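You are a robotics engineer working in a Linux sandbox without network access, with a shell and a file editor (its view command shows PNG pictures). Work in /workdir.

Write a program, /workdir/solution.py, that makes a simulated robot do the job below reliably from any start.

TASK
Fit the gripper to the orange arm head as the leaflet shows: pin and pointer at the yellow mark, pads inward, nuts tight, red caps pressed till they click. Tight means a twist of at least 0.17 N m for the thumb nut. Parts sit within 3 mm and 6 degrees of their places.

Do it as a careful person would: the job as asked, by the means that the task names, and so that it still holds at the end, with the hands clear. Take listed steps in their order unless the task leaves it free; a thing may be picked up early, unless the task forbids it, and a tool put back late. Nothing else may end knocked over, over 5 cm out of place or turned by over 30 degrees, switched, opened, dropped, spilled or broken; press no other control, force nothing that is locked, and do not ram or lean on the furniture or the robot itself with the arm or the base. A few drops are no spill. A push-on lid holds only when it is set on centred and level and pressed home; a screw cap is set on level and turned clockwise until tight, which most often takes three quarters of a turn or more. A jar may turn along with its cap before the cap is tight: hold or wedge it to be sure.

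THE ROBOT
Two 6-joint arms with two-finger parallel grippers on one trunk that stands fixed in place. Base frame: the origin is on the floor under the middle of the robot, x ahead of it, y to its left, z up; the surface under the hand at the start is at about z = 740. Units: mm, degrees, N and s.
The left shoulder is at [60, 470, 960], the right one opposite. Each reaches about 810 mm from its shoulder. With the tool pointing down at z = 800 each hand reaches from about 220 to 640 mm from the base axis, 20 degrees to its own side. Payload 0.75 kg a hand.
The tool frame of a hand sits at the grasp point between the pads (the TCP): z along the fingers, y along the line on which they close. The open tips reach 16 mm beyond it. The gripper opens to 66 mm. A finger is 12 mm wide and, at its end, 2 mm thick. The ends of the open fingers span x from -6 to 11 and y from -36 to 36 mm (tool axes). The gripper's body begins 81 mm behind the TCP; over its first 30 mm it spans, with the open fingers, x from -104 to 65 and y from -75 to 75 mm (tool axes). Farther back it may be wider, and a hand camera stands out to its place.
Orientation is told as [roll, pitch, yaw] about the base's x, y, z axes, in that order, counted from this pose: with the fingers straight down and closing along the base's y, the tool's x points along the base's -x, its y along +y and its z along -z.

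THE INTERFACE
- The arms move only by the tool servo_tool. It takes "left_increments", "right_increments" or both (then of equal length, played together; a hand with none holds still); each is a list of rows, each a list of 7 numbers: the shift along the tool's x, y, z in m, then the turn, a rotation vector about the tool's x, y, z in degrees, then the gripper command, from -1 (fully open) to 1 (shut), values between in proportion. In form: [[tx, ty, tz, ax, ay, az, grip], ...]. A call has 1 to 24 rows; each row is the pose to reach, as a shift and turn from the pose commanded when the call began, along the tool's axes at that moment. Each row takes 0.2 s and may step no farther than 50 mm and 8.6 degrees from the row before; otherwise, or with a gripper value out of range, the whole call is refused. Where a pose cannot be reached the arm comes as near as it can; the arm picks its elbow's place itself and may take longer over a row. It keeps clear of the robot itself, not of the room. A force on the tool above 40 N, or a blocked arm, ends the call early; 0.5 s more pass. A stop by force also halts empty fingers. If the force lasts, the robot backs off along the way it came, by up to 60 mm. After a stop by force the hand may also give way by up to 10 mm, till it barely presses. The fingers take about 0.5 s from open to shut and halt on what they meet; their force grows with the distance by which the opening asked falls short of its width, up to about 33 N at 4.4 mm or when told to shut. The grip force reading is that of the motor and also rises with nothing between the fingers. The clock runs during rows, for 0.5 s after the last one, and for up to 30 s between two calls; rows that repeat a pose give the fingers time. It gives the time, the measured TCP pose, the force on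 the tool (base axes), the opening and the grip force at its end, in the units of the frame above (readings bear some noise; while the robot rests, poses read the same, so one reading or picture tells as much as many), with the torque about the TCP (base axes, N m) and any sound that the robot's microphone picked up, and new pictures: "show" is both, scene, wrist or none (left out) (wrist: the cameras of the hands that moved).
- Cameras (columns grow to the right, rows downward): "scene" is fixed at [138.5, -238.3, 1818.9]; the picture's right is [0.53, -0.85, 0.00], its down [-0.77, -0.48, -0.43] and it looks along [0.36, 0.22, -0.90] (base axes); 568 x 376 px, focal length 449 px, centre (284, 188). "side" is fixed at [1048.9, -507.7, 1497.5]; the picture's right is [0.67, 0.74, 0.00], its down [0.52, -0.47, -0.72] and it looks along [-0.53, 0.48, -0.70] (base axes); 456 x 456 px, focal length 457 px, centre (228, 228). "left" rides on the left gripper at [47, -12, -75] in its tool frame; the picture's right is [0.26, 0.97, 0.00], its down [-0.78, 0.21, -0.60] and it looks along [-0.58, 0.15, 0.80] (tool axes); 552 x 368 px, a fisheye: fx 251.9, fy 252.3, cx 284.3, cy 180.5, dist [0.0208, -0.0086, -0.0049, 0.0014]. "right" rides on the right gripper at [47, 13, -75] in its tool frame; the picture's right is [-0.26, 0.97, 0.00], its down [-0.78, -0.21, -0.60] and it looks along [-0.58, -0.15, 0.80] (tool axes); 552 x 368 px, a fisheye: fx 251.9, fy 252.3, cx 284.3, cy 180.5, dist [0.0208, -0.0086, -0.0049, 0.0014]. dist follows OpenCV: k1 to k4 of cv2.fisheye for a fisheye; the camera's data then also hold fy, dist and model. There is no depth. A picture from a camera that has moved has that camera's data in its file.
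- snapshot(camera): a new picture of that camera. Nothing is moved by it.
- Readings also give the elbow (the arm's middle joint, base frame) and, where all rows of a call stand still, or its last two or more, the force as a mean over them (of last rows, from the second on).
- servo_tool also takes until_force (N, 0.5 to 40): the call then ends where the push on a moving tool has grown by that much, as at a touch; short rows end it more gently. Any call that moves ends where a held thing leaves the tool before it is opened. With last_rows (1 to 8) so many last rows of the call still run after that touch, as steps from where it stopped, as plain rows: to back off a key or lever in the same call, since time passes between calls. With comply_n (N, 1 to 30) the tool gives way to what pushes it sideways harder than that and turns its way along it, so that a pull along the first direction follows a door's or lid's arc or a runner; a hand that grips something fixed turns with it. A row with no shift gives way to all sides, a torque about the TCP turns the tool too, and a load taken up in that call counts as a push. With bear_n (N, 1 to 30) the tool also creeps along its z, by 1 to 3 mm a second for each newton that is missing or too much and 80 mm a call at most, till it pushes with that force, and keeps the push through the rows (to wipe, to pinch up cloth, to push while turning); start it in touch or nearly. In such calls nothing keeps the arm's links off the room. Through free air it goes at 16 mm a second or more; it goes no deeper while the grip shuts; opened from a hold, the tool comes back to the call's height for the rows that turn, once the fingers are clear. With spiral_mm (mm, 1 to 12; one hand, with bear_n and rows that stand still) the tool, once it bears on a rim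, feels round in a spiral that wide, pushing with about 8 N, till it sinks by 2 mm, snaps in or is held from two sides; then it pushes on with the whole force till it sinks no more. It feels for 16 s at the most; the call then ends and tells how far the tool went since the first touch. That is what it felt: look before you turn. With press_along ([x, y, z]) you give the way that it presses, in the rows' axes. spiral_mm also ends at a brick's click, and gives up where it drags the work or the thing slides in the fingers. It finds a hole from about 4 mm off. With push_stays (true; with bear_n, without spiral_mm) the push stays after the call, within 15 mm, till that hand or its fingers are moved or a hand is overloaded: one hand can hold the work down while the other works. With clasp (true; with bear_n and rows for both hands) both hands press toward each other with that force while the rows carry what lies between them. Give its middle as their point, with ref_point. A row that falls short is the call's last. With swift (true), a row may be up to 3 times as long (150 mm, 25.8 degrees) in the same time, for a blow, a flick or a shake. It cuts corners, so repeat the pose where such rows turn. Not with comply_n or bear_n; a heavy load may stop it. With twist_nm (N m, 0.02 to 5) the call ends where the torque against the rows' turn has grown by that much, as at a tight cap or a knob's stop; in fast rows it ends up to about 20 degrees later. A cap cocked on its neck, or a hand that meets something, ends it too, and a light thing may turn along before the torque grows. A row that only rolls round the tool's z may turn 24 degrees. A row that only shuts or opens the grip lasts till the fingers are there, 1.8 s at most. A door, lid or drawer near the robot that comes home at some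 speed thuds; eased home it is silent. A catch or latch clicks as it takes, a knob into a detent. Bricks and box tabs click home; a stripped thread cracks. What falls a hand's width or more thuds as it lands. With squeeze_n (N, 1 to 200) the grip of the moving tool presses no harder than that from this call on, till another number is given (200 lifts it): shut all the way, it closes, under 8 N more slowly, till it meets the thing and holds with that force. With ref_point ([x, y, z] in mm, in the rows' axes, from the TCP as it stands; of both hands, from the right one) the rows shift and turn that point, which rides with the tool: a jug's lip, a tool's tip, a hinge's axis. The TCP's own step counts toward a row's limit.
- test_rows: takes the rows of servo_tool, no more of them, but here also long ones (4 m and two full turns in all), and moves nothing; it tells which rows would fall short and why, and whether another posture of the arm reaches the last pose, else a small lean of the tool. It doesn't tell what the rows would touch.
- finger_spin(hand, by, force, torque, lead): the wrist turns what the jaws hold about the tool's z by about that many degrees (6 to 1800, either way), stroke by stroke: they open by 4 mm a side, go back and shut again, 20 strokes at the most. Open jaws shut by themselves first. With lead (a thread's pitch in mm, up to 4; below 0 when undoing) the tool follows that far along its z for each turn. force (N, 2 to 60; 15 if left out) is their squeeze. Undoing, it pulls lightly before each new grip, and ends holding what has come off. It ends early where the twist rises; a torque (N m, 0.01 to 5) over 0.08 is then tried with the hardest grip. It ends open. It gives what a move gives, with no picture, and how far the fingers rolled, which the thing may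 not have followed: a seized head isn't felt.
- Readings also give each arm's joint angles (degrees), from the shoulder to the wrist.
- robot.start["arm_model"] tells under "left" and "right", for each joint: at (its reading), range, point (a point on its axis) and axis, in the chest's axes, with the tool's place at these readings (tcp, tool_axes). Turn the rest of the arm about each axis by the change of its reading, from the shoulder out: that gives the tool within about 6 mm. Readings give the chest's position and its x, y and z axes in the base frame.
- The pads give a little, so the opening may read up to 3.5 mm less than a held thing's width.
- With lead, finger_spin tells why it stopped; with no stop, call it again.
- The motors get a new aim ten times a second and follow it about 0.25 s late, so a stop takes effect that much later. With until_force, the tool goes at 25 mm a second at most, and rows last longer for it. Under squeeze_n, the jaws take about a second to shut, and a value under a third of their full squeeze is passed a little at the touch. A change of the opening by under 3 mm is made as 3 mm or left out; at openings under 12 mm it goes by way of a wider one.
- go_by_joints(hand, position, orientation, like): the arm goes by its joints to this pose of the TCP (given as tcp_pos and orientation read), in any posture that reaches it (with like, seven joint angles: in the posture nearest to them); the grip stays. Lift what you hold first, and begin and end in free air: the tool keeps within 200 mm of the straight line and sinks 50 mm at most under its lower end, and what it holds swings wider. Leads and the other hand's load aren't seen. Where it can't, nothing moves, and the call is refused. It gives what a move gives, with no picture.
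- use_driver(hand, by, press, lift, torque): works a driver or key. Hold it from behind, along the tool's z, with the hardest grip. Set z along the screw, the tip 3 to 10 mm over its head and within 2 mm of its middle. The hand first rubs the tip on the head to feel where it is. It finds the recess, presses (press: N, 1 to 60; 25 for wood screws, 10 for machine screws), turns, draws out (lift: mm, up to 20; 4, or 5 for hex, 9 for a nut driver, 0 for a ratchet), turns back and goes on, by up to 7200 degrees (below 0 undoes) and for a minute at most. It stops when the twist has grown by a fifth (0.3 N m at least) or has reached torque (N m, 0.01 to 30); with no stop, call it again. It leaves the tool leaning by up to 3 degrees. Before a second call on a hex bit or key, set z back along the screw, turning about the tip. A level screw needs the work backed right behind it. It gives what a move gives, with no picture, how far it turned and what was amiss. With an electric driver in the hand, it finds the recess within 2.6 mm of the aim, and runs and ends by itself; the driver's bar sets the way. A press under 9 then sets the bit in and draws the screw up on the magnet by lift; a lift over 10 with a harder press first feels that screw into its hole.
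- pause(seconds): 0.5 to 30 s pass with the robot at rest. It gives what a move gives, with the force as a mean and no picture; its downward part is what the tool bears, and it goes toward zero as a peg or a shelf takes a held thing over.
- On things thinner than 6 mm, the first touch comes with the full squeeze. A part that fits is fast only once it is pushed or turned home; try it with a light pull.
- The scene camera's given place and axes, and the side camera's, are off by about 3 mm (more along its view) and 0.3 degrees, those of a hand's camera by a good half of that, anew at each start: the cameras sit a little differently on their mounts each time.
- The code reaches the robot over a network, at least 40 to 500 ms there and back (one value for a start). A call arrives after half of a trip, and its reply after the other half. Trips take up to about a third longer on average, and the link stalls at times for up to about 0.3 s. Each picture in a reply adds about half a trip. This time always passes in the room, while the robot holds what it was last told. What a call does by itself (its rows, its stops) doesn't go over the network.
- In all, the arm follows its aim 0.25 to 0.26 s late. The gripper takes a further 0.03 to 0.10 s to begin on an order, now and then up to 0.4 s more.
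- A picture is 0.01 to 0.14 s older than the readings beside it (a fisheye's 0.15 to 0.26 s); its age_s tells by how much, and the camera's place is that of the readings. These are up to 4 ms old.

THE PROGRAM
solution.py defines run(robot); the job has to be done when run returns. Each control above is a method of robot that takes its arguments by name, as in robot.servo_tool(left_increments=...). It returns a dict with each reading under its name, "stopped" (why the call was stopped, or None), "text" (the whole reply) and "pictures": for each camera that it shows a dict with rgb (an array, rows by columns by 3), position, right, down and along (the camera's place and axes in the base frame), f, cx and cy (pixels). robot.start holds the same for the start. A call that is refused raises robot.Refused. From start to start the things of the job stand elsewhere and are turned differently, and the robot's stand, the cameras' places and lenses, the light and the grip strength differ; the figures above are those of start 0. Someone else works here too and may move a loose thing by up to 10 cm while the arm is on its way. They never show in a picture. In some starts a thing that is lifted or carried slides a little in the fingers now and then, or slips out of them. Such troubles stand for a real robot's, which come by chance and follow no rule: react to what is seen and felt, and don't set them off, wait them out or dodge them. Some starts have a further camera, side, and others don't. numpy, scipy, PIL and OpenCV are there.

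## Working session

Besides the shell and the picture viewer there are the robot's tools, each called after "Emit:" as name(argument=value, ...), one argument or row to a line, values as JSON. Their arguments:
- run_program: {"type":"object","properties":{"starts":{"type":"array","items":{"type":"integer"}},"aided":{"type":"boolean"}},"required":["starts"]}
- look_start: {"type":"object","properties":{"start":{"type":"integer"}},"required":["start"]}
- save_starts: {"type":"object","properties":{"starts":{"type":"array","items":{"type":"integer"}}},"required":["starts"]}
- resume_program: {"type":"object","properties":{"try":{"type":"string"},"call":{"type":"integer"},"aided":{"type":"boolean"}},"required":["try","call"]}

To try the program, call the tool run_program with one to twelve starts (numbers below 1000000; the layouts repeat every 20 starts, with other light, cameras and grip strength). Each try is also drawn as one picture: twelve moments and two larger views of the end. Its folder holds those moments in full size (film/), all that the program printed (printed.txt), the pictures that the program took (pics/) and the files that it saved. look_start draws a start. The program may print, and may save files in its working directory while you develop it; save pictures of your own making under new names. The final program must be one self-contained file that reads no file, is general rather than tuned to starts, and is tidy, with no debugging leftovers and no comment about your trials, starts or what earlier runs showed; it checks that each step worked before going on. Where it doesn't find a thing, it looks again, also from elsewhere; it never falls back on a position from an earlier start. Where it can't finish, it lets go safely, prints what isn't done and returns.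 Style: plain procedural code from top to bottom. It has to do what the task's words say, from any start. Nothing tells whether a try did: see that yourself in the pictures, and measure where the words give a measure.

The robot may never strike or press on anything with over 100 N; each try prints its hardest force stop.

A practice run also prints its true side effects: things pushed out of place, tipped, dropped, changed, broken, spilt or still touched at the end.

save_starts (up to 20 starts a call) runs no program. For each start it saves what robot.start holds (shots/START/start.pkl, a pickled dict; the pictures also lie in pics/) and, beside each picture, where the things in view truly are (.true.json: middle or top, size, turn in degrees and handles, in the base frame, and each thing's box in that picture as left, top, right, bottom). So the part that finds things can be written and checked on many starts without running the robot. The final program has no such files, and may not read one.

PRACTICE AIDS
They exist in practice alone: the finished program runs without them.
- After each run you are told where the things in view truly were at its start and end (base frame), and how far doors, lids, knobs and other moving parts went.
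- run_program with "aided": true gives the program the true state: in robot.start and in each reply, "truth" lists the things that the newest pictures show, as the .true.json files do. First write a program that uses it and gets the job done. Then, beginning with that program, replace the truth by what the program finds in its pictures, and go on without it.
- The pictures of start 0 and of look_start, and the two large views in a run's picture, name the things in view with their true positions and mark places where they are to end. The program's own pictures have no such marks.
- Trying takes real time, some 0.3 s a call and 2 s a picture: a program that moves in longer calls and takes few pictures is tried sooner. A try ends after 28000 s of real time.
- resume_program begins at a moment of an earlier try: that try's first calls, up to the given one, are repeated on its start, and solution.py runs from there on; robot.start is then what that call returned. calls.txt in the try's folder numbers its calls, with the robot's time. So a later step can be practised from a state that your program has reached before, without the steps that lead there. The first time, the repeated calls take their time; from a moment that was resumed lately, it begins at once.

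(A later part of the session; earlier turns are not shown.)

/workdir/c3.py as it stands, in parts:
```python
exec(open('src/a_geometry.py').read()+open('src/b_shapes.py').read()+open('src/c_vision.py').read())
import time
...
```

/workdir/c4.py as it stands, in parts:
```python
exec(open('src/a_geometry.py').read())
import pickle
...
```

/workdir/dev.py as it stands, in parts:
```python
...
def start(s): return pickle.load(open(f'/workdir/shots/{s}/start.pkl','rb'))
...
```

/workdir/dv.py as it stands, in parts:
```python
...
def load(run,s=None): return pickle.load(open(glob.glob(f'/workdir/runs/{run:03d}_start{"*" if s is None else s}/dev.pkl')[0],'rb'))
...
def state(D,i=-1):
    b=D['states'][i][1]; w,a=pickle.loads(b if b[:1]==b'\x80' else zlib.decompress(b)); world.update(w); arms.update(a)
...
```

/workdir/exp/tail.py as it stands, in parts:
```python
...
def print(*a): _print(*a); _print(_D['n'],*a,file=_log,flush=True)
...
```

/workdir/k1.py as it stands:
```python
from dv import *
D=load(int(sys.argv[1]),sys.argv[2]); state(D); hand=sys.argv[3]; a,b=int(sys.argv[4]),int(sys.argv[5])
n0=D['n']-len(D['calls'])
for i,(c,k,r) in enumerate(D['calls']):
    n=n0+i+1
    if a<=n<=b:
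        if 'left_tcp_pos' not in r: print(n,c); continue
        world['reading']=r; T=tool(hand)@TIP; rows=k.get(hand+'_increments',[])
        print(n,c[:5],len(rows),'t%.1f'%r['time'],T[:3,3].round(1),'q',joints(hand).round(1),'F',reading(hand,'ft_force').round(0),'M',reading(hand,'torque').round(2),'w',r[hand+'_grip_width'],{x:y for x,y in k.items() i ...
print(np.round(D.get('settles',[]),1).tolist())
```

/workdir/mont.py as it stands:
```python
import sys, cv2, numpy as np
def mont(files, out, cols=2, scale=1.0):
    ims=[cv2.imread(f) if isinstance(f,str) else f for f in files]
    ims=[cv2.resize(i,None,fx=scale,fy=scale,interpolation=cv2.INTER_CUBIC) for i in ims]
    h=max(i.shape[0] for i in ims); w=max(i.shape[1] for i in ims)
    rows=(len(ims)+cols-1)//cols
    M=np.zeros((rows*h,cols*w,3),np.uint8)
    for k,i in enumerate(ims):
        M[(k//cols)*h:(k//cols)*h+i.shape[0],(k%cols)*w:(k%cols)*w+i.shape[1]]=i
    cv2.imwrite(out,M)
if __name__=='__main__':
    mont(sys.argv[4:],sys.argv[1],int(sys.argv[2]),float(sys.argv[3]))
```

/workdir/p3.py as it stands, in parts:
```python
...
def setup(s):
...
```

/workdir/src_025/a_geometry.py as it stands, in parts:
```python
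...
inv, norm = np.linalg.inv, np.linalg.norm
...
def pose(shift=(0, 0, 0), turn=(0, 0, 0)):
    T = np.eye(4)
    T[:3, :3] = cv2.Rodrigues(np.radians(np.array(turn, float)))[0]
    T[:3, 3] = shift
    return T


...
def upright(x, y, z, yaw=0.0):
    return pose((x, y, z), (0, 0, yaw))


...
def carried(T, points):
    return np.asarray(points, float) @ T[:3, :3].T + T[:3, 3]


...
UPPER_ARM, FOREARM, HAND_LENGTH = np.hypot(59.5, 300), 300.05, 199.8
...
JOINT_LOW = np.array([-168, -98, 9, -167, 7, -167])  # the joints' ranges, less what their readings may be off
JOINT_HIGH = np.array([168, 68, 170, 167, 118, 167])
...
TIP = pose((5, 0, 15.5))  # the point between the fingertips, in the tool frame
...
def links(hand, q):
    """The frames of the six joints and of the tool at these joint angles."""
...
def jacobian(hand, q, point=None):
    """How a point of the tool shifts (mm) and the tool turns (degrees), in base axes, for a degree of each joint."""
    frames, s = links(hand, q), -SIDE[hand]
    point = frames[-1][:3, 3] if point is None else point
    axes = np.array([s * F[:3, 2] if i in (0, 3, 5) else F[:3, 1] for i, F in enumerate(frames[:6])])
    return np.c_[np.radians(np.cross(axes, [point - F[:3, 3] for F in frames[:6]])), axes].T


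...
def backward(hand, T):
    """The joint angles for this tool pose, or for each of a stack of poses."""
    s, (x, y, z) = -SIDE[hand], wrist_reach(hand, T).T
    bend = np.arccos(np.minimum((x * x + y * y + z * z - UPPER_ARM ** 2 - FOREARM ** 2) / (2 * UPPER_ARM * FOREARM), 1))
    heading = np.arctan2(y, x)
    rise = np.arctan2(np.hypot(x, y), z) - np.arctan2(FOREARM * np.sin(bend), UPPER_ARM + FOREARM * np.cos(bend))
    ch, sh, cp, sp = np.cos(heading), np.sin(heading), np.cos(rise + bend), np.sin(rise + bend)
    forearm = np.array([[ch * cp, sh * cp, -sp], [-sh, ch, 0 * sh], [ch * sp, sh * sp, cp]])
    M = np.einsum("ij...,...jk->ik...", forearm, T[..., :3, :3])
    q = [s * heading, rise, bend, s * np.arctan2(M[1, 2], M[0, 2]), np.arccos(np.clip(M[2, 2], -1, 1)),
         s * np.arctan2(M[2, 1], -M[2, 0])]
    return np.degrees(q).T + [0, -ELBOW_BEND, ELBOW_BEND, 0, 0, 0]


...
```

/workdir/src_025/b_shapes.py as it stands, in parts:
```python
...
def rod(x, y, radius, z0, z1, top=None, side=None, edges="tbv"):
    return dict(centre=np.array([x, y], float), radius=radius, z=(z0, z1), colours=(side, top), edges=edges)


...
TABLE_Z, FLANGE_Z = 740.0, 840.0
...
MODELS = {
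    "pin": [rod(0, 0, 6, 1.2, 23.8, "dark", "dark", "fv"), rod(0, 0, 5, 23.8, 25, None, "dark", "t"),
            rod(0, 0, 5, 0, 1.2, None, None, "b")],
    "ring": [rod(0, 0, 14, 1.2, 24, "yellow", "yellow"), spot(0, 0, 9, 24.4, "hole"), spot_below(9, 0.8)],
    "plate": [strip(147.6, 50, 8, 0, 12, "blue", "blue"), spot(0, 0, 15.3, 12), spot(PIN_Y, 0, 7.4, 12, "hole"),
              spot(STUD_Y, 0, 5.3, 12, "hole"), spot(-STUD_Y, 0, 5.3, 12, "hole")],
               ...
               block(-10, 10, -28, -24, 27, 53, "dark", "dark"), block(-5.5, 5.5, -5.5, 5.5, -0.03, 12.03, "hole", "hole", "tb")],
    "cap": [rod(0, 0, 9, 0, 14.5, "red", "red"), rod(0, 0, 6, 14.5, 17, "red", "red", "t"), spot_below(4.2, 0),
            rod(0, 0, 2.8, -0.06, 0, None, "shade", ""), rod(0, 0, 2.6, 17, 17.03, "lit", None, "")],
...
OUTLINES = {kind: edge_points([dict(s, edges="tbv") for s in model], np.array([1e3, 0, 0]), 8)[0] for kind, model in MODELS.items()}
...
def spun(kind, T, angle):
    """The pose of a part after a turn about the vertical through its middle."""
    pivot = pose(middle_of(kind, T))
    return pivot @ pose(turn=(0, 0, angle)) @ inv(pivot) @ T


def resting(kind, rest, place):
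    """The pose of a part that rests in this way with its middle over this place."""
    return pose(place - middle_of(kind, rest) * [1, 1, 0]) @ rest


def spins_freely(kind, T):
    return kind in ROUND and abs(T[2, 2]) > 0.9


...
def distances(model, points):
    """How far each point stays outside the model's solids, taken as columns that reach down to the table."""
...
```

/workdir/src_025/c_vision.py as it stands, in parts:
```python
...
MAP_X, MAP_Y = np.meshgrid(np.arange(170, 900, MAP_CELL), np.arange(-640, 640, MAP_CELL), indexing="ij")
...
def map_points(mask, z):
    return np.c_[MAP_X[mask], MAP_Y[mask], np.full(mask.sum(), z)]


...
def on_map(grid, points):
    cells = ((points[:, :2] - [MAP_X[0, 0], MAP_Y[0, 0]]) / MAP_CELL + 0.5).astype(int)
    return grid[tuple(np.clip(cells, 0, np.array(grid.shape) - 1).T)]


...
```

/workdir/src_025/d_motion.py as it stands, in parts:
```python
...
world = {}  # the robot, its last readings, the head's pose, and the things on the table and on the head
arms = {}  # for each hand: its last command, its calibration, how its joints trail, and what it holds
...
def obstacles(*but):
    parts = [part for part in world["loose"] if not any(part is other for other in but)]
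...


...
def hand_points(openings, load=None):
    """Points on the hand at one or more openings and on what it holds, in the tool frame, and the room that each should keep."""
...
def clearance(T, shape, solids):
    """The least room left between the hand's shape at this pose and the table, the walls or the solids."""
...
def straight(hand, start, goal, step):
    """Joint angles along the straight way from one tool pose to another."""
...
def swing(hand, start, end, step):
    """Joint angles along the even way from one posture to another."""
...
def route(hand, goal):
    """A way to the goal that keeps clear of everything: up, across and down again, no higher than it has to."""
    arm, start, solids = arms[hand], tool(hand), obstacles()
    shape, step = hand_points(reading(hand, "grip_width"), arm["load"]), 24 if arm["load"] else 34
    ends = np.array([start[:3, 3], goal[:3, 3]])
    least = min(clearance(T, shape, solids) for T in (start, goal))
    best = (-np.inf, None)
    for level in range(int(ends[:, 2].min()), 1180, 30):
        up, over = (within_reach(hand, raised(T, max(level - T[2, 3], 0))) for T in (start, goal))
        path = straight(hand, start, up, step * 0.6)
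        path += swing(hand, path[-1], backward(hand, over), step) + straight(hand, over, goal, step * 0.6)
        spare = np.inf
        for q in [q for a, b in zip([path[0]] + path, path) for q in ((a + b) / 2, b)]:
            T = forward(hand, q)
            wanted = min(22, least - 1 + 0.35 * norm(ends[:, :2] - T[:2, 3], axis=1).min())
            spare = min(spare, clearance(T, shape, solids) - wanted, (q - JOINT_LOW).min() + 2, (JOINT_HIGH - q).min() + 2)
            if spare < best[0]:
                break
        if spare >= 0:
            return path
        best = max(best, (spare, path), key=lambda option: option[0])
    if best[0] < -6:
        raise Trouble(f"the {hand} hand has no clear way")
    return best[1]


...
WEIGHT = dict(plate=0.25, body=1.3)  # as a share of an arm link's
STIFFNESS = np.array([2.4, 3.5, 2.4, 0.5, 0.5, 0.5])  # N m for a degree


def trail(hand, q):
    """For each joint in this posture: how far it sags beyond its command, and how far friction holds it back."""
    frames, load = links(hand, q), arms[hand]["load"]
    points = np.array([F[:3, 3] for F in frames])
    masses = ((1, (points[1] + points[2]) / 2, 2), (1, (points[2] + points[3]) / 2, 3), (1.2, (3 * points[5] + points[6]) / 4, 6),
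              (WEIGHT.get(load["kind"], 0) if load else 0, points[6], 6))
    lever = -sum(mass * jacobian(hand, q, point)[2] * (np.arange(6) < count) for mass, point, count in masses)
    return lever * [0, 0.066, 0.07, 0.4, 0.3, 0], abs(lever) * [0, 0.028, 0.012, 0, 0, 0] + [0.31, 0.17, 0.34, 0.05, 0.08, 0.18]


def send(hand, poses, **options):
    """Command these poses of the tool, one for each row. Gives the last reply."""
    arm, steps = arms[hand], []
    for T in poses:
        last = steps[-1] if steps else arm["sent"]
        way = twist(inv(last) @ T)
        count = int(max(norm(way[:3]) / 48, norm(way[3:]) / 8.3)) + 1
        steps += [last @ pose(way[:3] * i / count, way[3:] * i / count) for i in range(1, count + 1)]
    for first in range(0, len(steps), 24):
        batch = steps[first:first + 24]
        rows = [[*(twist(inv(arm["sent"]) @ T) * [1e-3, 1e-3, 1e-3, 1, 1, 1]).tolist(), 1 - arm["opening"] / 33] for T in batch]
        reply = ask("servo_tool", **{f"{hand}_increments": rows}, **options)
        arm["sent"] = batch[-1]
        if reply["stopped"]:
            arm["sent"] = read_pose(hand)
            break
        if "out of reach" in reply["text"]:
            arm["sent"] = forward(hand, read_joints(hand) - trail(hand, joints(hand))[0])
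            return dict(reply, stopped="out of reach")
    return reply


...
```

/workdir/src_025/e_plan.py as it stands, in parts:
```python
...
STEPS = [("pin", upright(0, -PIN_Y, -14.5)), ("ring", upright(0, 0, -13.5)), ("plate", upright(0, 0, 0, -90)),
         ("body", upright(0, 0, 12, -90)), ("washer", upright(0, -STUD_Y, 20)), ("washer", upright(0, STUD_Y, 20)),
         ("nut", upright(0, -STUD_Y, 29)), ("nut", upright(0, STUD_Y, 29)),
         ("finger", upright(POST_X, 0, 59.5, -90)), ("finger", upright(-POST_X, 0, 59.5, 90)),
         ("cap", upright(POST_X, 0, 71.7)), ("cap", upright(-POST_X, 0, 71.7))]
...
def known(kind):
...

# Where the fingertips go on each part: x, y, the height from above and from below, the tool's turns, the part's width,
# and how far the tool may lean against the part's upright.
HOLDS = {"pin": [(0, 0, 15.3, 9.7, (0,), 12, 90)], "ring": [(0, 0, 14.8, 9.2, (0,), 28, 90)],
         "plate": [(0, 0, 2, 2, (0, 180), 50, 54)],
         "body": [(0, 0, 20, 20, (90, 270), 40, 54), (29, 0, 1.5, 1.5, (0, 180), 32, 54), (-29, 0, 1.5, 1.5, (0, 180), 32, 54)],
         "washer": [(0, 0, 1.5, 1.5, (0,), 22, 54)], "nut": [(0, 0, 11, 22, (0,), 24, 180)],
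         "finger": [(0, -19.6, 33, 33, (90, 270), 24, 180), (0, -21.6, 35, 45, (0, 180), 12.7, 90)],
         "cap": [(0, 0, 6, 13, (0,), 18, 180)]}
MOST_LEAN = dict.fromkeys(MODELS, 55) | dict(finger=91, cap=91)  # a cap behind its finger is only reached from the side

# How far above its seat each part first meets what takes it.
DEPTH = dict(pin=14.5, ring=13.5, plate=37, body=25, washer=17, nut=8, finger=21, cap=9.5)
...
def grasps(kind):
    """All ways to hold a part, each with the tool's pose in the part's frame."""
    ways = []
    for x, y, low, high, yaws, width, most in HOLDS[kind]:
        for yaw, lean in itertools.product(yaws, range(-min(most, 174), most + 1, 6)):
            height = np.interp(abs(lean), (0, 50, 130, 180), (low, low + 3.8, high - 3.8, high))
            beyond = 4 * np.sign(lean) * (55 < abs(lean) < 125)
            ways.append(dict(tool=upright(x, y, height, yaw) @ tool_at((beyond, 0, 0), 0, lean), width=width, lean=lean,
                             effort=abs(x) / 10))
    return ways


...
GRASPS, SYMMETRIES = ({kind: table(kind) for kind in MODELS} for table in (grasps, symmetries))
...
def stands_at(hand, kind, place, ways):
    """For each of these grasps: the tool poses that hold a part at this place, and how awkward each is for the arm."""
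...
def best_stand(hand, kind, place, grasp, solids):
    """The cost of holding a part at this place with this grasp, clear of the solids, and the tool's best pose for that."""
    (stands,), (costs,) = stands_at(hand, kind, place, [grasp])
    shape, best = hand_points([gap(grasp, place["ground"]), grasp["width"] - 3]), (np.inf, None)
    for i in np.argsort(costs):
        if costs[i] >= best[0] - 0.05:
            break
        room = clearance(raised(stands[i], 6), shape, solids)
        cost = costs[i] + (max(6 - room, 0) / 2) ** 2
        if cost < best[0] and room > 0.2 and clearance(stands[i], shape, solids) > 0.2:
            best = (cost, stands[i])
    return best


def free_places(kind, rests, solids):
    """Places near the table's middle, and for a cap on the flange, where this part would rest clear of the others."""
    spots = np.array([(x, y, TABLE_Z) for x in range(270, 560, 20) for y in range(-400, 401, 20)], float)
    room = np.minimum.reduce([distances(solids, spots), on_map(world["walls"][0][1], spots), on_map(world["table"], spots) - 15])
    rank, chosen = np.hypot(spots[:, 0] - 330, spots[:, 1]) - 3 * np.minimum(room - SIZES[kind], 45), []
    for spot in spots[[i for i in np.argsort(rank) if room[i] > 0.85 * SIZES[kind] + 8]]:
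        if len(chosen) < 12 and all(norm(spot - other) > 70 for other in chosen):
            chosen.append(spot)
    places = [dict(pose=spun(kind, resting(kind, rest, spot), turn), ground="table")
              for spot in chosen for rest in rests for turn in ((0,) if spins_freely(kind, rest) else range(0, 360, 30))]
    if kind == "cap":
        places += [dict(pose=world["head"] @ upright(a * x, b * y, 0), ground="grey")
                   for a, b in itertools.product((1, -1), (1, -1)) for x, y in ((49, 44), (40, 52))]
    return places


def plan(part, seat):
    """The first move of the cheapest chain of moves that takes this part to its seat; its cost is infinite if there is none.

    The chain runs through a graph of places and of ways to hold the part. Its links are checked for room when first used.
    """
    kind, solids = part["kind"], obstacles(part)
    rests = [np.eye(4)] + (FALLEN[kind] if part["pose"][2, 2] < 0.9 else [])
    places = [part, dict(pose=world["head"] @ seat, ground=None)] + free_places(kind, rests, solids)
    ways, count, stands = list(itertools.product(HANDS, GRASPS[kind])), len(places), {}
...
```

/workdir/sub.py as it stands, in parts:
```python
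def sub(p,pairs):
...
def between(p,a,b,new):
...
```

```bash
cd /workdir && export OMP_NUM_THREADS=1; python k1.py 25 137 left 167 177 | cut -c1-200 | head -12; grep -n -A3 "==== body" runs/025_start135/log.txt | cut -c1-170; python - <<'E'
from dv import *
D=load(25,137); state(D); print(arms['left']['offsets'])
D=load(25,135); state(D); print(arms['left']['offsets'])
st=pickle.load(open('shots/0/start.pkl','rb')); print([j['range'] for j in st['arm_model']['left']['joints']] if 'joints' in st['arm_model']['left'] else st['arm_model']['left'])
E
```

```text
167 servo 1 t324.7 [633.  311.9 879.3] q [15.4 35.8 71.8  0.2 47.9 -0.1] F [-3.  1.  1.] M [-0.01 -0.04  0.03] w 47.6 {}  
168 servo 24 t330.4 [686.4 294.6 807.1] q [ 12.9  53.5  53.7   9.8  50.4 141.9] F [-6.  1.  1.] M [-0.01  0.08 -0.04] w 47.6 {}  
169 servo 4 t331.9 [689.8 295.5 769.1] q [ 12.6  57.8  52.8  11.2  47.3 153.6] F [ 0. -0.  2.] M [0.02 0.07 0.01] w 47.6 {}  
170 servo 2 t333.1 [693.1 296.2 770. ] q [ 12.6  58.2  51.9  11.1  47.4 153.7] F [-10.   2.   1.] M [ 0.04 -0.01 -0.03] w 47.6 {}  
171 snapshot
172 servo 2 t334.8 [691.3 296.3 765.2] q [ 12.5  58.4  52.6  11.4  46.8 153.4] F [ 2. -1.  1.] M [ 0.06 -0.06  0.02] w 47.6 {}  
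173 servo 2 t336.0 [689.7 296.7 764. ] q [ 12.5  58.4  52.7  11.4  47.1 153.4] F [ 6. -2. -3.] M [-0.02 -0.08 -0.02] w 47.6 {}  
174 servo 1 t336.9 [689.7 296.7 764.2] q [ 12.5  58.3  52.7  11.4  47.  153.4] F [ 7. -1. -3.] M [-0.02 -0.09  0.  ] w 47.6 {}  
175 servo 6 t338.9 [695.  296.3 751. ] q [ 12.5  60.2  52.   11.5  44.7 153.2] F [0. 0. 2.] M [0.06 0.09 0.01] w 47.6 {}  
176 servo 3 t340.2 [691.1 297.5 768.6] q [ 12.5  58.   52.6  10.9  47.2 153.7] F [10. -2. -2.] M [-0.07 -0.06  0.01] w 47.6 {}  
177 servo 24 t346.2 [638.  303.3 874.9] q [15.6 37.4 70.   1.4 47.8 18.8] F [ 7. -2. -1.] M [-0.02  0.    0.06] w 47.6 {}  
[[0.0, 1.9], [3.0, 1.2], [1.0, 0.0], [3.0, 0.8], [0.0, 0.7], [0.0, 1.8], [3.0, 1.7], [3.0, 0.8], [3.0, 2.7], [2.0, 2.2], [0.0, 0.9], [2.0, 0.2], [1.0, 0.3], [3.0, 1.6], [2.0, 1.4], [0.0, 1.4], [1.0, 1
67: 164 choose ==== body <633.6 273.2 739.8 y155.4 t0.0> left lean6 cost15.7 RELAY<550.0 217.0 740.0 y180.0 t0.0> t326
68- 167 part v36 0.81 [ 2.2  0.5  0.4  0.   0.  -0.4] TRUE 630 276 774 y155 t0
69-173 Trying again: the fingers did not get down to the body
70- 176 note_parts v37 bo0.78(646,268)
71: 176 choose ==== body <646.0 268.1 739.7 y154.4 t0.0> left lean24 cost16.5 RELAY<550.0 217.0 740.0 y180.0 t0.0> t344
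72- 181 part v38 0.72 [ 1.2  2.8  1.   0.   0.  -0.6] TRUE 642 272 775 y154 t0
73-187 Trying again: the fingers did not get down to the body
74- 190 note_parts v39 bo0.76(620,295)
75: 190 choose ==== body <620.7 295.6 739.8 y157.1 t0.0> left lean-12 cost11.3 RELAY<552.6 301.5 740.0 y-60.0 t0.0> t365
76- 195 part v40 0.83 [0.3 0.7 1.3 0.  0.  0.2] TRUE 616 298 774 y158 t0
77- 206 load v41 f0.72 (tight 0.72 wide 0.75) [-0.7  1.2 -1.   0.5 -0.1 -0.2] w41.6 t0.3 TRUE 619 300 807 y158 t0
78- 209 load v42 f0.74 (tight 0.74 wide 0.78) [-0.2 -0.1  0.1  0.2  0.2  0.1] w41.6 t1.0 TRUE 556 295 789 y-60 t1
--
83: 219 choose ==== body <552.5 300.4 739.7 y-59.9 t0.0> left lean36 cost8.9  t415
84- 222 part v45 0.84 [ 0.6  1.3  1.1  0.   0.  -0.1] TRUE 558 295 774 y-59 t0
85- 231 load v46 f0.71 (tight 0.71 wide 0.75) [ 0.   1.  -0.2 -0.2  0.  -0.1] w41.6 t0.7 TRUE 561 296 810 y-60 t1
86- 237 load v47 f0.76 (tight 0.76 wide 0.75) [-0.3  0.2  0.2 -0.2 -0.1  0.1] w41.6 t0.3 TRUE 492 16 919 y-90 t0
[ 0.71  0.19 -0.26 -1.84 -0.02 -2.51]
[-2.08 -0.05 -0.25  5.27  1.3   0.87]
{'at': [51.51, 15.16, 0.0, 70.92, 0.01, 95.16, 51.39], 'range': [[-175.0, 175.0], [-104.0, 70.0], [0.0, 0.0], [2.0, 178.0], [-175.0, 175.0], [-105.0, 126.0], [-175.0, 175.0]], 'point': [[60.0, 470.0, -48.0], [60.0, 470.0, 0.0], [60.0, 470.0, 0.0], [144.6, 363.6, 274.0], [268.8, 207.4, 287.7], [330.9, 129.3, 294.5], [329.4, 131.1, 189.8]], 'axis': [[0.0, 0.0, -1.0], [0.7827, 0.6224, 0.0], [0.0, 0.0, 0.0], [0.7827, 0.6224, 0.0], [-0.6209, 0.7809, -0.0683], [0.7827, 0.6223, -0.0002], [0.0137, -0.0169, 0.9998]], 'slides': [False, False, False, False, False, False, False], 'tcp': [328.2, 132.7, 94.8], 'tool_axes': [[-0.9999, 0.0012, 0.0129], [0.0014, 0.9999, 0.0169], [-0.0129, 0.0169, -0.9998]]}
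```

```bash
cd /workdir && export OMP_NUM_THREADS=1; python - <<'E'
from dv import *
def inside(model,P):
    least=np.full(len(P),np.inf)
    for s in model:
        if 'planes' in s: d=(s['planes']@np.c_[P,np.ones(len(P))].T).max(0)
        else: d=np.maximum.reduce([norm(P[:,:2]-s['centre'],axis=1)-s['radius'],P[:,2]-s['z'][1],s['z'][0]-P[:,2]])
        least=np.minimum(least,d)
    return least
for kind in ('body','plate','finger'):
    last=None
    for g in GRASPS[kind]:
        P=carried(g['tool'],hand_points([g['width']+1,g['width']+8,g['width']+16])[0]); d=inside(MODELS[kind],P).min()
        if last is None or g['lean']<last: print('\n',kind,(g['tool']@TIP)[:3,3].round(),g['width'],g['tool'][:3,1].round(),end=': ')
        last=g['lean']; print('%d:%.0f'%(g['lean'],d),end=' ')
E
sed -n 68,100p src_022/e_plan.py
```

```text
 body [ 0.  0. 23.] 40 [-1.  0.  0.]: -54:0 -48:0 -42:0 -36:0 -30:0 -24:0 -18:0 -12:0 -6:0 0:0 6:0 12:0 18:0 24:0 30:0 36:0 42:0 48:0 54:0 
 body [ 0.  0. 23.] 40 [ 1. -0.  0.]: -54:0 -48:0 -42:0 -36:0 -30:0 -24:0 -18:0 -12:0 -6:0 0:0 6:0 12:0 18:0 24:0 30:0 36:0 42:0 48:0 54:0 
 body [29.  0.  5.] 32 [0. 1. 0.]: -54:0 -48:0 -42:0 -36:0 -30:0 -24:0 -18:0 -12:0 -6:0 0:-3 6:-6 12:-7 18:-10 24:-13 30:-15 36:-17 42:-19 48:-18 54:-18 
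 body [29.  0.  5.] 32 [-0. -1.  0.]: -54:-19 -48:-17 -42:-18 -36:-19 -30:-19 -24:-17 -18:-15 -12:-12 -6:-9 0:-6 6:-3 12:-1 18:0 24:0 30:0 36:0 42:0 48:0 54:0 
 body [-29.   0.   5.] 32 [0. 1. 0.]: -54:-19 -48:-17 -42:-18 -36:-19 -30:-19 -24:-17 -18:-15 -12:-12 -6:-9 0:-6 6:-3 12:-1 18:0 24:0 30:0 36:0 42:0 48:0 54:0 
 body [-29.   0.   5.] 32 [-0. -1.  0.]: -54:0 -48:0 -42:0 -36:0 -30:0 -24:0 -18:0 -12:0 -6:0 0:-3 6:-6 12:-7 18:-10 24:-13 30:-15 36:-17 42:-19 48:-18 54:-18 
 plate [0. 0. 5.] 50 [0. 1. 0.]: -54:0 -48:0 -42:0 -36:0 -30:0 -24:0 -18:0 -12:0 -6:0 0:0 6:0 12:0 18:0 24:0 30:0 36:0 42:0 48:0 54:0 
 plate [0. 0. 5.] 50 [-0. -1.  0.]: -54:0 -48:0 -42:0 -36:0 -30:0 -24:0 -18:0 -12:0 -6:0 0:0 6:0 12:0 18:0 24:0 30:0 36:0 42:0 48:0 54:0 
 finger [  0. -20.  33.] 24 [-1.  0.  0.]: -174:0 -168:0 -162:0 -156:0 -150:0 -144:0 -138:0 -132:0 -126:0 -120:0 -114:0 -108:0 -102:0 -96:0 -90:0 -84:0 -78:0 -72:0 -66:0 -60:0 -54:0 -48:0 -42:0 -36:0 -30:0 -24:0 -18:0 -12:0 -6:0 0:0 6:0 12:0 18:0 24:0 30:0 36:0 42:0 48:0 54:0 60:0 66:0 72:0 78:0 84:0 90:0 96:0 102:0 108:0 114:0 120:0 126:0 132:0 138:0 144:0 150:0 156:0 162:0 168:0 174:0 180:0 
 finger [  0. -20.  33.] 24 [ 1. -0.  0.]: -174:0 -168:0 -162:0 -156:0 -150:0 -144:0 -138:0 -132:0 -126:0 -120:0 -114:0 -108:0 -102:0 -96:0 -90:0 -84:0 -78:0 -72:0 -66:0 -60:0 -54:0 -48:0 -42:0 -36:0 -30:0 -24:0 -18:0 -12:0 -6:0 0:0 6:0 12:0 18:0 24:0 30:0 36:0 42:0 48:0 54:0 60:0 66:0 72:0 78:0 84:0 90:0 96:0 102:0 108:0 114:0 120:0 126:0 132:0 138:0 144:0 150:0 156:0 162:0 168:0 174:0 180:0 
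 finger [ -4. -22.  40.] 12.7 [0. 1. 0.]: -90:0 -84:0 -78:0 -72:0 -66:0 -60:0 -54:0 -48:0 -42:0 -36:0 -30:0 -24:0 -18:0 -12:0 -6:0 0:0 6:0 12:0 18:0 24:0 30:0 36:0 42:0 48:0 54:0 60:0 66:0 72:0 78:0 84:0 90:0 
 finger [  4. -22.  40.] 12.7 [-0. -1.  0.]: -90:0 -84:0 -78:0 -72:0 -66:0 -60:0 -54:0 -48:0 -42:0 -36:0 -30:0 -24:0 -18:0 -12:0 -6:0 0:0 6:0 12:0 18:0 24:0 30:0 36:0 42:0 48:0 54:0 60:0 66:0 72:0 78:0 84:0 90:0 # The flange lies at the edge of the arms' reach, so the tool mostly has to lean. A part that no hand can both take and
# fit is first set down in a better place.

# Where the fingertips go on each part, the tool's turns on it (a round part takes any), and its width there.
HOLDS = {"pin": [((0, 0, 15.3), (0,), 12)], "ring": [((0, 0, 14.8), (0,), 28)], "plate": [((0, 0, 2), (0, 180), 50)],
         "body": [((0, 0, 20), (90, 270), 40), ((29, 0, 1.5), (0, 180), 32), ((-29, 0, 1.5), (0, 180), 32)],
         "washer": [((0, 0, 1.5), (0,), 22)], "nut": [((0, 0, 11), (0,), 24)],
         "finger": [((0, -19.6, 33), (90, 270), 24), ((0, -21.6, 35), (0, 180), 12.7)], "cap": [((0, 0, 6), (0,), 18)]}
LEANS = (0, 8, 16, 24, 31, 38, 44, 50, -12, -24, -36)
FLAT_LEANS = (58, 65, 72, 79, 86)  # a cap behind its finger can only be reached from the side

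# How far above its seat each part first meets what takes it.
DEPTH = dict(pin=14.5, ring=13.5, plate=37, body=25, washer=17, nut=8, finger=21, cap=9.5)
HOVER = 7.0
FIRST_TURN = 40  # a nut is turned this far before the fingers first let go of it


def grasps(kind):
    """All ways to hold a part: the tool's pose in the part's frame, the width, and how far the fingers open to let go."""
    ways = []
    for point, yaws, width in HOLDS[kind]:
        for yaw, lean in itertools.product(yaws, LEANS + (FLAT_LEANS if kind == "cap" else ())):
            shift = (4, 0, 3) if lean in FLAT_LEANS else (0, 0, 5 * abs(np.sin(np.radians(lean))))
            ways.append(dict(tool=tool_at(np.add(point, shift), yaw, lean), width=width, lean=lean, name=(point, yaw, lean),
                             free=width + (0 if lean in FLAT_LEANS else 7), effort=(lean / 45) ** 2 + abs(point[0]) / 10))
    return ways


def best_stand(hand, kind, grasp, T, shape, solids, onward=pose((0, 0, 40))):
    """The cost of holding a part at this pose and of taking it onward from there, and the tool's best pose for that."""
    options = []
    for turn in range(0, 360, 4 if grasp["lean"] in FLAT_LEANS else 15) if kind in ROUND else (0,):
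        stand = T @ pose(turn=(0, 0, turn)) @ grasp["tool"]
```

```bash
cd /workdir && export OMP_NUM_THREADS=1; grep -n -B4 -A3 "no clear way" runs/025_start133/log.txt runs/025_start131/log.txt | cut -c1-190
```

```text
runs/025_start133/log.txt-53- 133 note_parts v32 pl0.85(450,360) bo0.66(621,236)
runs/025_start133/log.txt-54- 133 choose ==== plate <450.9 360.3 739.1 y119.9 t0.0> left lean54 cost12.1  t231
runs/025_start133/log.txt-55- 137 part v33 0.87 [-1.1  0.2 -0.4 -0.  -0.  -0. ] TRUE 452 361 746 y121 t0
runs/025_start133/log.txt-56- 144 load v34 f0.94 (tight 0.94 wide 0.93) [ 0.1  0.7 -0.6 -0.5  0.4  0.1] w49.3 t0.4 TRUE 451 361 774 y121 t0
runs/025_start133/log.txt:57:144 Trying again: the left hand has no clear way
runs/025_start133/log.txt-58- 149 load v35 f0.88 (tight 0.88 wide 0.88) [ 0.   0.  -0.1 -0.  -0.   0. ] w49.3 t0.2 TRUE 433 199 767 y-150 t0
runs/025_start133/log.txt-59- 151 lower 6.0 () -> 5.8 xy[-0.1 -0.4]
runs/025_start133/log.txt-60- 152 lower -1.0 (1.5,) -> -0.8 xy[-1.5  1.4]
--
runs/025_start131/log.txt-423- 792 part v122 0.75 [ 0.2 -0.7  0.1  0.  -0.  -0. ] TRUE 441 75 848 y136 t0
runs/025_start131/log.txt-424- 792 choose ==== cap <443.3 71.5 840.0 y54.6 t0.0> left lean90 cost20.0  t1604
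runs/025_start131/log.txt-425- 798 part v123 0.65 [-0.4 -0.3  0.4 -0.   0.  -0. ] TRUE 441 75 848 y136 t0
runs/025_start131/log.txt-426- 804 load v124 f0.73 (tight 0.73 wide 0.81) [0.1 0.7 0.5 0.  0.  0. ] w16.8 t0.4 TRUE 441 76 877 y135 t0
runs/025_start131/log.txt:427:804 Trying again: the left hand has no clear way
runs/025_start131/log.txt-428- 806 load v125 f0.77 (tight 0.59 wide 0.77) [-1.8  1.   5.1 -0.1  1.7  0.2] w16.8 t1.9 TRUE 441 75 869 y136 t0
runs/025_start131/log.txt-429- 808 lower 6.0 () -> 6.2 xy[-0.7  0.2]
runs/025_start131/log.txt-430- 809 lower -1.0 (1.5,) -> 2.7 xy[-0.9 -1. ]
```

Emit:
look_start(
  start=18,
)

```text
time: 0.0
left_tcp_pos: [346.6, 66.9, 1009.8]
left_orientation: [1.0, 0.7, -0.3]
left_ft_force: [0.3, 0.2, -0.1]
left_torque: [0.02, 0.03, -0.01]
left_grip_width: 66.0
left_grip_force: 0.0
left_joint angles: [54.6, 29.5, 0.0, 57.1, 0.0, 94.7, 54.3]
left_elbow: [176.0, 307.1, 1192.0]
right_tcp_pos: [327.3, -259.8, 1079.6]
right_orientation: [-0.7, 0.9, 0.2]
right_ft_force: [-0.1, 0.2, 0.3]
right_torque: [0.03, 0.0, -0.04]
right_grip_width: 66.0
right_grip_force: 0.1
right_joint angles: [38.2, -2.8, 0.0, 89.7, 0.0, 94.3, 37.9]
right_elbow: [95.0, -441.8, 1263.1]
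chest position: [-0.1, -0.1, 959.9]
chest axes: [[1.0, 0.0, 0.0], [0.0, 1.0, 0.0], [0.0, 0.0, 1.0]]
pictures: runs/026_start18/pics/000_scene.png, runs/026_start18/pics/000_right.png, runs/026_start18/pics/000_left.png, runs/026_start18/pics/000_side.png
```

View /workdir/runs/026_start18/pics/000_scene.png

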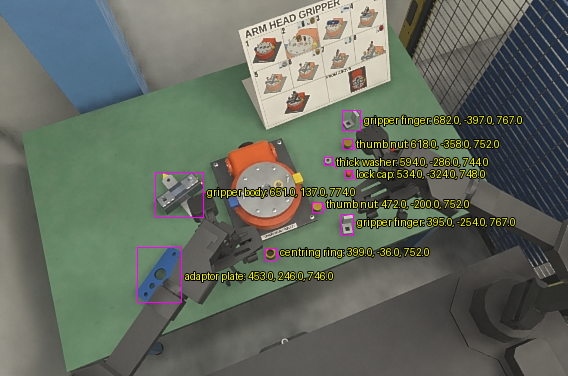

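```bash
cd /workdir && export OMP_NUM_THREADS=1; python - <<'E'
from p3 import *
for s in (18,16,13):
    setup(s); print(s,[(p['kind'],p['pose'][:2,3].round().tolist()) for p in world['loose']])
E
```

```text
18 [('ring', [399.0, -36.0]), ('pin', [366.0, 91.0]), ('plate', [453.0, 246.0]), ('body', [645.0, 135.0]), ('washer', [425.0, -310.0]), ('finger', [681.0, -389.0]), ('washer', [594.0, -286.0]), ('finger', [387.0, -252.0]), ('nut', [472.0, -200.0]), ('cap', [534.0, -324.0]), ('nut', [618.0, -358.0]), ('cap', [556.0, -474.0])]
16 [('ring', [674.0, 218.0]), ('pin', [278.0, 178.0]), ('plate', [350.0, 321.0]), ('body', [506.0, 385.0]), ('washer', [293.0, -97.0]), ('finger', [455.0, -92.0]), ('washer', [289.0, 89.0]), ('finger', [497.0, -243.0]), ('nut', [482.0, -150.0]), ('cap', [545.0, -81.0]), ('nut', [323.0, -159.0]), ('cap', [632.0, -178.0])]
13 [('ring', [394.0, -70.0]), ('pin', [349.0, 59.0]), ('plate', [442.0, 193.0]), ('body', [627.0, 239.0]), ('washer', [717.0, -223.0]), ('finger', [377.0, -313.0]), ('washer', [415.0, -204.0]), ('finger', [569.0, -203.0]), ('nut', [469.0, -200.0]), ('cap', [549.0, -253.0]), ('nut', [526.0, -316.0]), ('cap', [692.0, -283.0])]
```

```bash
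cd /workdir && export OMP_NUM_THREADS=1; python - <<'E'
from sub import *
sub('src/a_geometry.py',[("np.arccos(np.minimum((x * x + y * y + z * z - UPPER_ARM ** 2 - FOREARM ** 2) / (2 * UPPER_ARM * FOREARM), 1))","np.arccos(np.clip((x * x + y * y + z * z - UPPER_ARM ** 2 - FOREARM ** 2) / (2 * UPPER_ARM * FOREARM), -1, 1))")])
sub('src/b_shapes.py',[('rod(0, 0, 9, 0, 14.5, "red", "red"), rod(0, 0, 6, 14.5, 17, "red", "red", "t")','rod(0, 0, 9, 0, 13.9, "red", "red"), rod(0, 0, 6.3, 13.9, 17, "red", "red", "t")')])
sub('src/d_motion.py',[
("""        path += swing(hand, path[-1], backward(hand, over), step) + straight(hand, over, goal, step * 0.6)
        spare = np.inf
""","""        path += swing(hand, path[-1], backward(hand, over), step) + straight(hand, over, goal, step * 0.6)
        path, spare = list(np.clip(path, JOINT_LOW - 2, JOINT_HIGH + 2)), np.inf
"""),
("spare = min(spare, clearance(T, shape, solids) - wanted, (q - JOINT_LOW).min() + 2, (JOINT_HIGH - q).min() + 2)","spare = min(spare, clearance(T, shape, solids) - wanted)"),
])
between('src/d_motion.py','def trail(hand, q):','def send(','''def gravity(hand, q, kind):
    """The torque on each joint from the arm's weight and from a part of this kind in the hand, in units of SHOULDER_LIFT."""
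    points = np.array([F[:3, 3] for F in links(hand, q)])
    masses = ((1, (points[1] + points[2]) / 2, 2), (1, (points[2] + points[3]) / 2, 3), (1.2, (3 * points[5] + points[6]) / 4, 6),
              (WEIGHT.get(kind, 0), points[6], 6))
    return -sum(mass * jacobian(hand, q, point)[2] * (np.arange(6) < count) for mass, point, count in masses)


def overload(hand, T, kind):
    """By how many per cent a part of this kind at this tool pose loads the shoulder beyond what it lifts with ease."""
    return max(100 * (gravity(hand, backward(hand, T), kind)[1] / SHOULDER_LIFT - 1), 0)


def trail(hand, q):
    """For each joint in this posture: how far it sags beyond its command, and how far friction holds it back."""
    load = arms[hand]["load"]
    lever = gravity(hand, q, load and load["kind"])
    return lever * [0, 0.066, 0.07, 0.4, 0.3, 0], abs(lever) * [0, 0.028, 0.012, 0, 0, 0] + [0.31, 0.17, 0.34, 0.05, 0.08, 0.18]


''')
sub('src/d_motion.py',[("in units of SHOULDER_LIFT.","in link weights times mm per degree."),
("STIFFNESS = np.array([2.4","SHOULDER_LIFT = 36.5  # the torque that the shoulder lifts with ease; at 5 per cent more it stalls\nSTIFFNESS = np.array([2.4")])

between('src/e_plan.py',"# Where the fingertips go on each part","MOST_LEAN =",'''# Where the fingertips go on each part: x, y, the height from above and from below, the tool's turns, the part's width,
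# and the least and the most that the tool may lean against the part's upright.
HOLDS = {"pin": [(0, 0, 15.3, 9.7, (0,), 12, -90, 90)], "ring": [(0, 0, 14.8, 9.2, (0,), 28, -90, 90)],
         "plate": [(0, 0, 2, 2, (0, 180), 50, -54, 54)],
         "body": [(0, 0, 20, 20, (90, 270), 40, -54, 54),
                  (29, 0, 1.5, 1.5, (0,), 32, -54, -12), (29, 0, 1.5, 1.5, (180,), 32, 24, 54),
                  (-29, 0, 1.5, 1.5, (180,), 32, -54, -12), (-29, 0, 1.5, 1.5, (0,), 32, 24, 54)],
         "washer": [(0, 0, 1.5, 1.5, (0,), 22, -54, 54)], "nut": [(0, 0, 11, 22, (0,), 24, -174, 180)],
         "finger": [(0, -19.6, 33, 33, (90, 270), 24, -174, 180), (0, -21.6, 35, 45, (0, 180), 12.7, -90, 90)],
         "cap": [(0, 0, 6, 13, (0,), 18, -174, 180)]}
''')
sub('src/e_plan.py',[("""    for x, y, low, high, yaws, width, most in HOLDS[kind]:
        for yaw, lean in itertools.product(yaws, range(-min(most, 174), most + 1, 6)):""","""    for x, y, low, high, yaws, width, least, most in HOLDS[kind]:
        for yaw, lean in itertools.product(yaws, range(least, most + 1, 6)):"""),
("""        cost = costs[i] + (max(6 - room, 0) / 2) ** 2
""","""        cost = costs[i] + (max(6 - room, 0) / 2) ** 2 + overload(hand, stands[i], kind) ** 2 * (0.15 if place["ground"] else 0.6)
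""")])
between('src/e_plan.py',"def free_places(","def plan(",'''def free_places(kind, rests, solids):
    """Places near the table's middle, and for a cap on the flange, where this part would rest clear of the others."""
    cells = map_points(np.ones(MAP_X.shape, bool), TABLE_Z)
    room = np.minimum.reduce([distances(solids, cells).reshape(MAP_X.shape), world["walls"][0][1] - 10, world["table"] + 4])
    poses = [spun(kind, resting(kind, rest, np.array([0, 0, TABLE_Z])), turn)
             for rest in rests for turn in ((0,) if spins_freely(kind, rest) else range(0, 360, 30))]
    spots = np.array([(x, y, 0) for x in range(270, 560, 15) for y in range(-400, 401, 15)], float)
    spare = np.array([on_map(room, (spots[:, None] + carried(T, OUTLINES[kind])).reshape(-1, 3)).reshape(len(spots), -1).min(1) for T in poses])
    rank, chosen, places = np.hypot(spots[:, 0] - 330, spots[:, 1]) - 2 * np.minimum(spare.max(0), 45), [], []
    for i in np.argsort(rank):
        if len(chosen) < 12 and spare[:, i].max() > 12 and all(norm(spots[i] - other) > 60 for other in chosen):
            chosen.append(spots[i])
            places += [dict(pose=pose(spots[i]) @ T, ground="table") for T, left in zip(poses, spare[:, i]) if left > 12]
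    if kind == "cap":
        flange = [world["head"] @ upright(a * x, b * y, 0) for a, b in itertools.product((1, -1), (1, -1)) for x, y in ((49, 44), (40, 52))]
        places += [dict(pose=T, ground="grey") for T in flange if distances(solids, T[None, :3, 3] + [0, 0, 5])[0] > 4]
    return places


''')
E
./b.sh; python y7.py
```

```text
 0 [695. 278.] y88 | l-30 c12 2104 q57 -> [483. 232.] 1839/1830 | l30 c8 1621 q37 -> [490.  20.] 2032/2027
 1 [650. 266.] y23 | l24 c11 2010 q55 -> [490.  20.] 1983/1977
 2 [736. 329.] y173 | l30 c18 2123 q59 -> [493. 308.] 1841/1832 | l30 c8 1789 q54 -> [490.  20.] 2032/2027
 3 [551. 294.] y52 | l6 c5 1853 q50 -> [440.  70.] 1887/1883
 4 [627. 236.] y86 | l18 c11 2036 q55 -> [556. 233.] 1943/1935 | l30 c8 1934 q56 -> [490.  20.] 2032/2027
 5 [698. 220.] y107 | l54 c14 2165 q64 -> [408. 290.] 1703/1694 | l6 c6 1342 q26 -> [440.  70.] 1887/1883
 6 [634. 253.] y21 | l24 c11 1972 q53 -> [490.  20.] 1983/1977
 7 [568. 257.] y-63 | l48 c9 1781 q46 -> [490. -30.] 2122/2116
 8 [644. 217.] y-150 | l30 c6 2078 q57 -> [490.  20.] 2032/2027
 9 [616. 267.] y-29 | l30 c7 2061 q65 -> [490.  20.] 2032/2027
10 [698. 218.] y168 | l-24 c17 2119 q61 -> [482. 353.] 1826/1817 | l30 c8 1513 q35 -> [490.  20.] 2032/2027
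11 [522. 355.] y-180 | l6 c4 1658 q39 -> [490. 120.] 1895/1890
12 [587. 340.] y-121 | l18 c5 1789 q41 -> [490.  70.] 1950/1945
13 [627. 239.] y31 | l18 c13 2052 q57 -> [390. 128.] 1583/1564 | r42 c10 2165 q61 -> [540. -30.] 2077/2071
14 [637. 411.] y-61 | l18 c5 1937 q49 -> [490.  70.] 1950/1945
15 [634. 274.] y156 | l24 c17 1874 q46 -> [542. 242.] 1744/1728 | l30 c8 1713 q39 -> [490.  20.] 2032/2027
16 [506. 385.] y-72 IMPOSSIBLE
17 [714. 282.] y147 | l-24 c17 2110 q60 -> [480. 323.] 1846/1837 | l30 c8 1650 q44 -> [490.  20.] 2032/2027
18 [645. 135.] y19 | l-48 c14 2143 q63 -> [390.  83.] 1589/1567 | r30 c7 2090 q57 -> [540. -80.] 1995/1989
19 [637. 257.] y-107 | l30 c6 1957 q48 -> [490.  20.] 2032/2027
```

```bash
cd /workdir && export OMP_NUM_THREADS=1; python - <<'E'
from p3 import *
setup(16); world['fitted']=STEPS[:3]; world['loose']=[p for p in world['loose'] if p['kind'] not in('pin','ring','plate')]
part=known('body')[0]; solids=obstacles(part); print(part['pose'])
for g in GRASPS['body'][:40:3]:
    (st,),(c,)=stands_at('left','body',part,[g]); print(g['lean'],c,clearance(st[0],hand_points([56,37]),solids),backward('left',st[0]).round())
print([on_map(g,part['pose'][None,:3,3]) for t,g in world['walls']])
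print([d for d in sorted(glob.glob('runs/02[0-3]_start*')) if int(d.split('start')[1])%20==16])
E
grep "==== body" runs/025_start136/log.txt
```

```text
[[  0.31   0.95   0.   506.15]
 [ -0.95   0.31   0.   384.71]
 [  0.     0.     1.   740.  ]
 [  0.     0.     0.     1.  ]]
-54 [inf] -16.81106505146829 [  3.  86.  11.  23. 133.  29.]
-36 [0.91] -16.81106505146829 [  5.  63.  49.  13. 102.  21.]
-18 [0.18] -16.81106505146829 [ 7. 47. 74.  8. 75. 22.]
0 [0.02] -16.81106505146829 [11. 37. 93. -0. 51. 29.]
18 [0.6] -16.81106505146829 [ 15.  30. 108. -21.  28.  50.]
36 [2.92] -13.27462633235 [ 20.  28. 120. -85.  22. 118.]
54 [3.79] -13.27462633235 [  26.   34.  127. -122.   42.  160.]
-42 [2.85] -10.207700041242145 [  23.   30.  124. -106.   27.  -39.]
-24 [1.73] -14.54745148668262 [  18.   28.  114.  -39.   22. -109.]
-6 [0.56] -16.81106505146829 [  13.   33.  101.   -5.   42. -146.]
12 [0.68] -16.81106505146829 [   9.   42.   83.    6.   66. -156.]
30 [1.09] -16.81106505146829 [   6.   55.   62.   12.   91. -159.]
48 [inf] -16.81106505146829 [   4.   74.   29.   19.  121. -155.]
-48 [inf] -10.207700041242145 [ 28.  69.  47. -32. 101. -40.]
[array([0.], dtype=float32), array([0.], dtype=float32), array([0.], dtype=float32)]
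[]
 155 choose ==== body <512.8 380.6 740.3 y-72.0 t0.0> left lean6 cost4.3  t275
```

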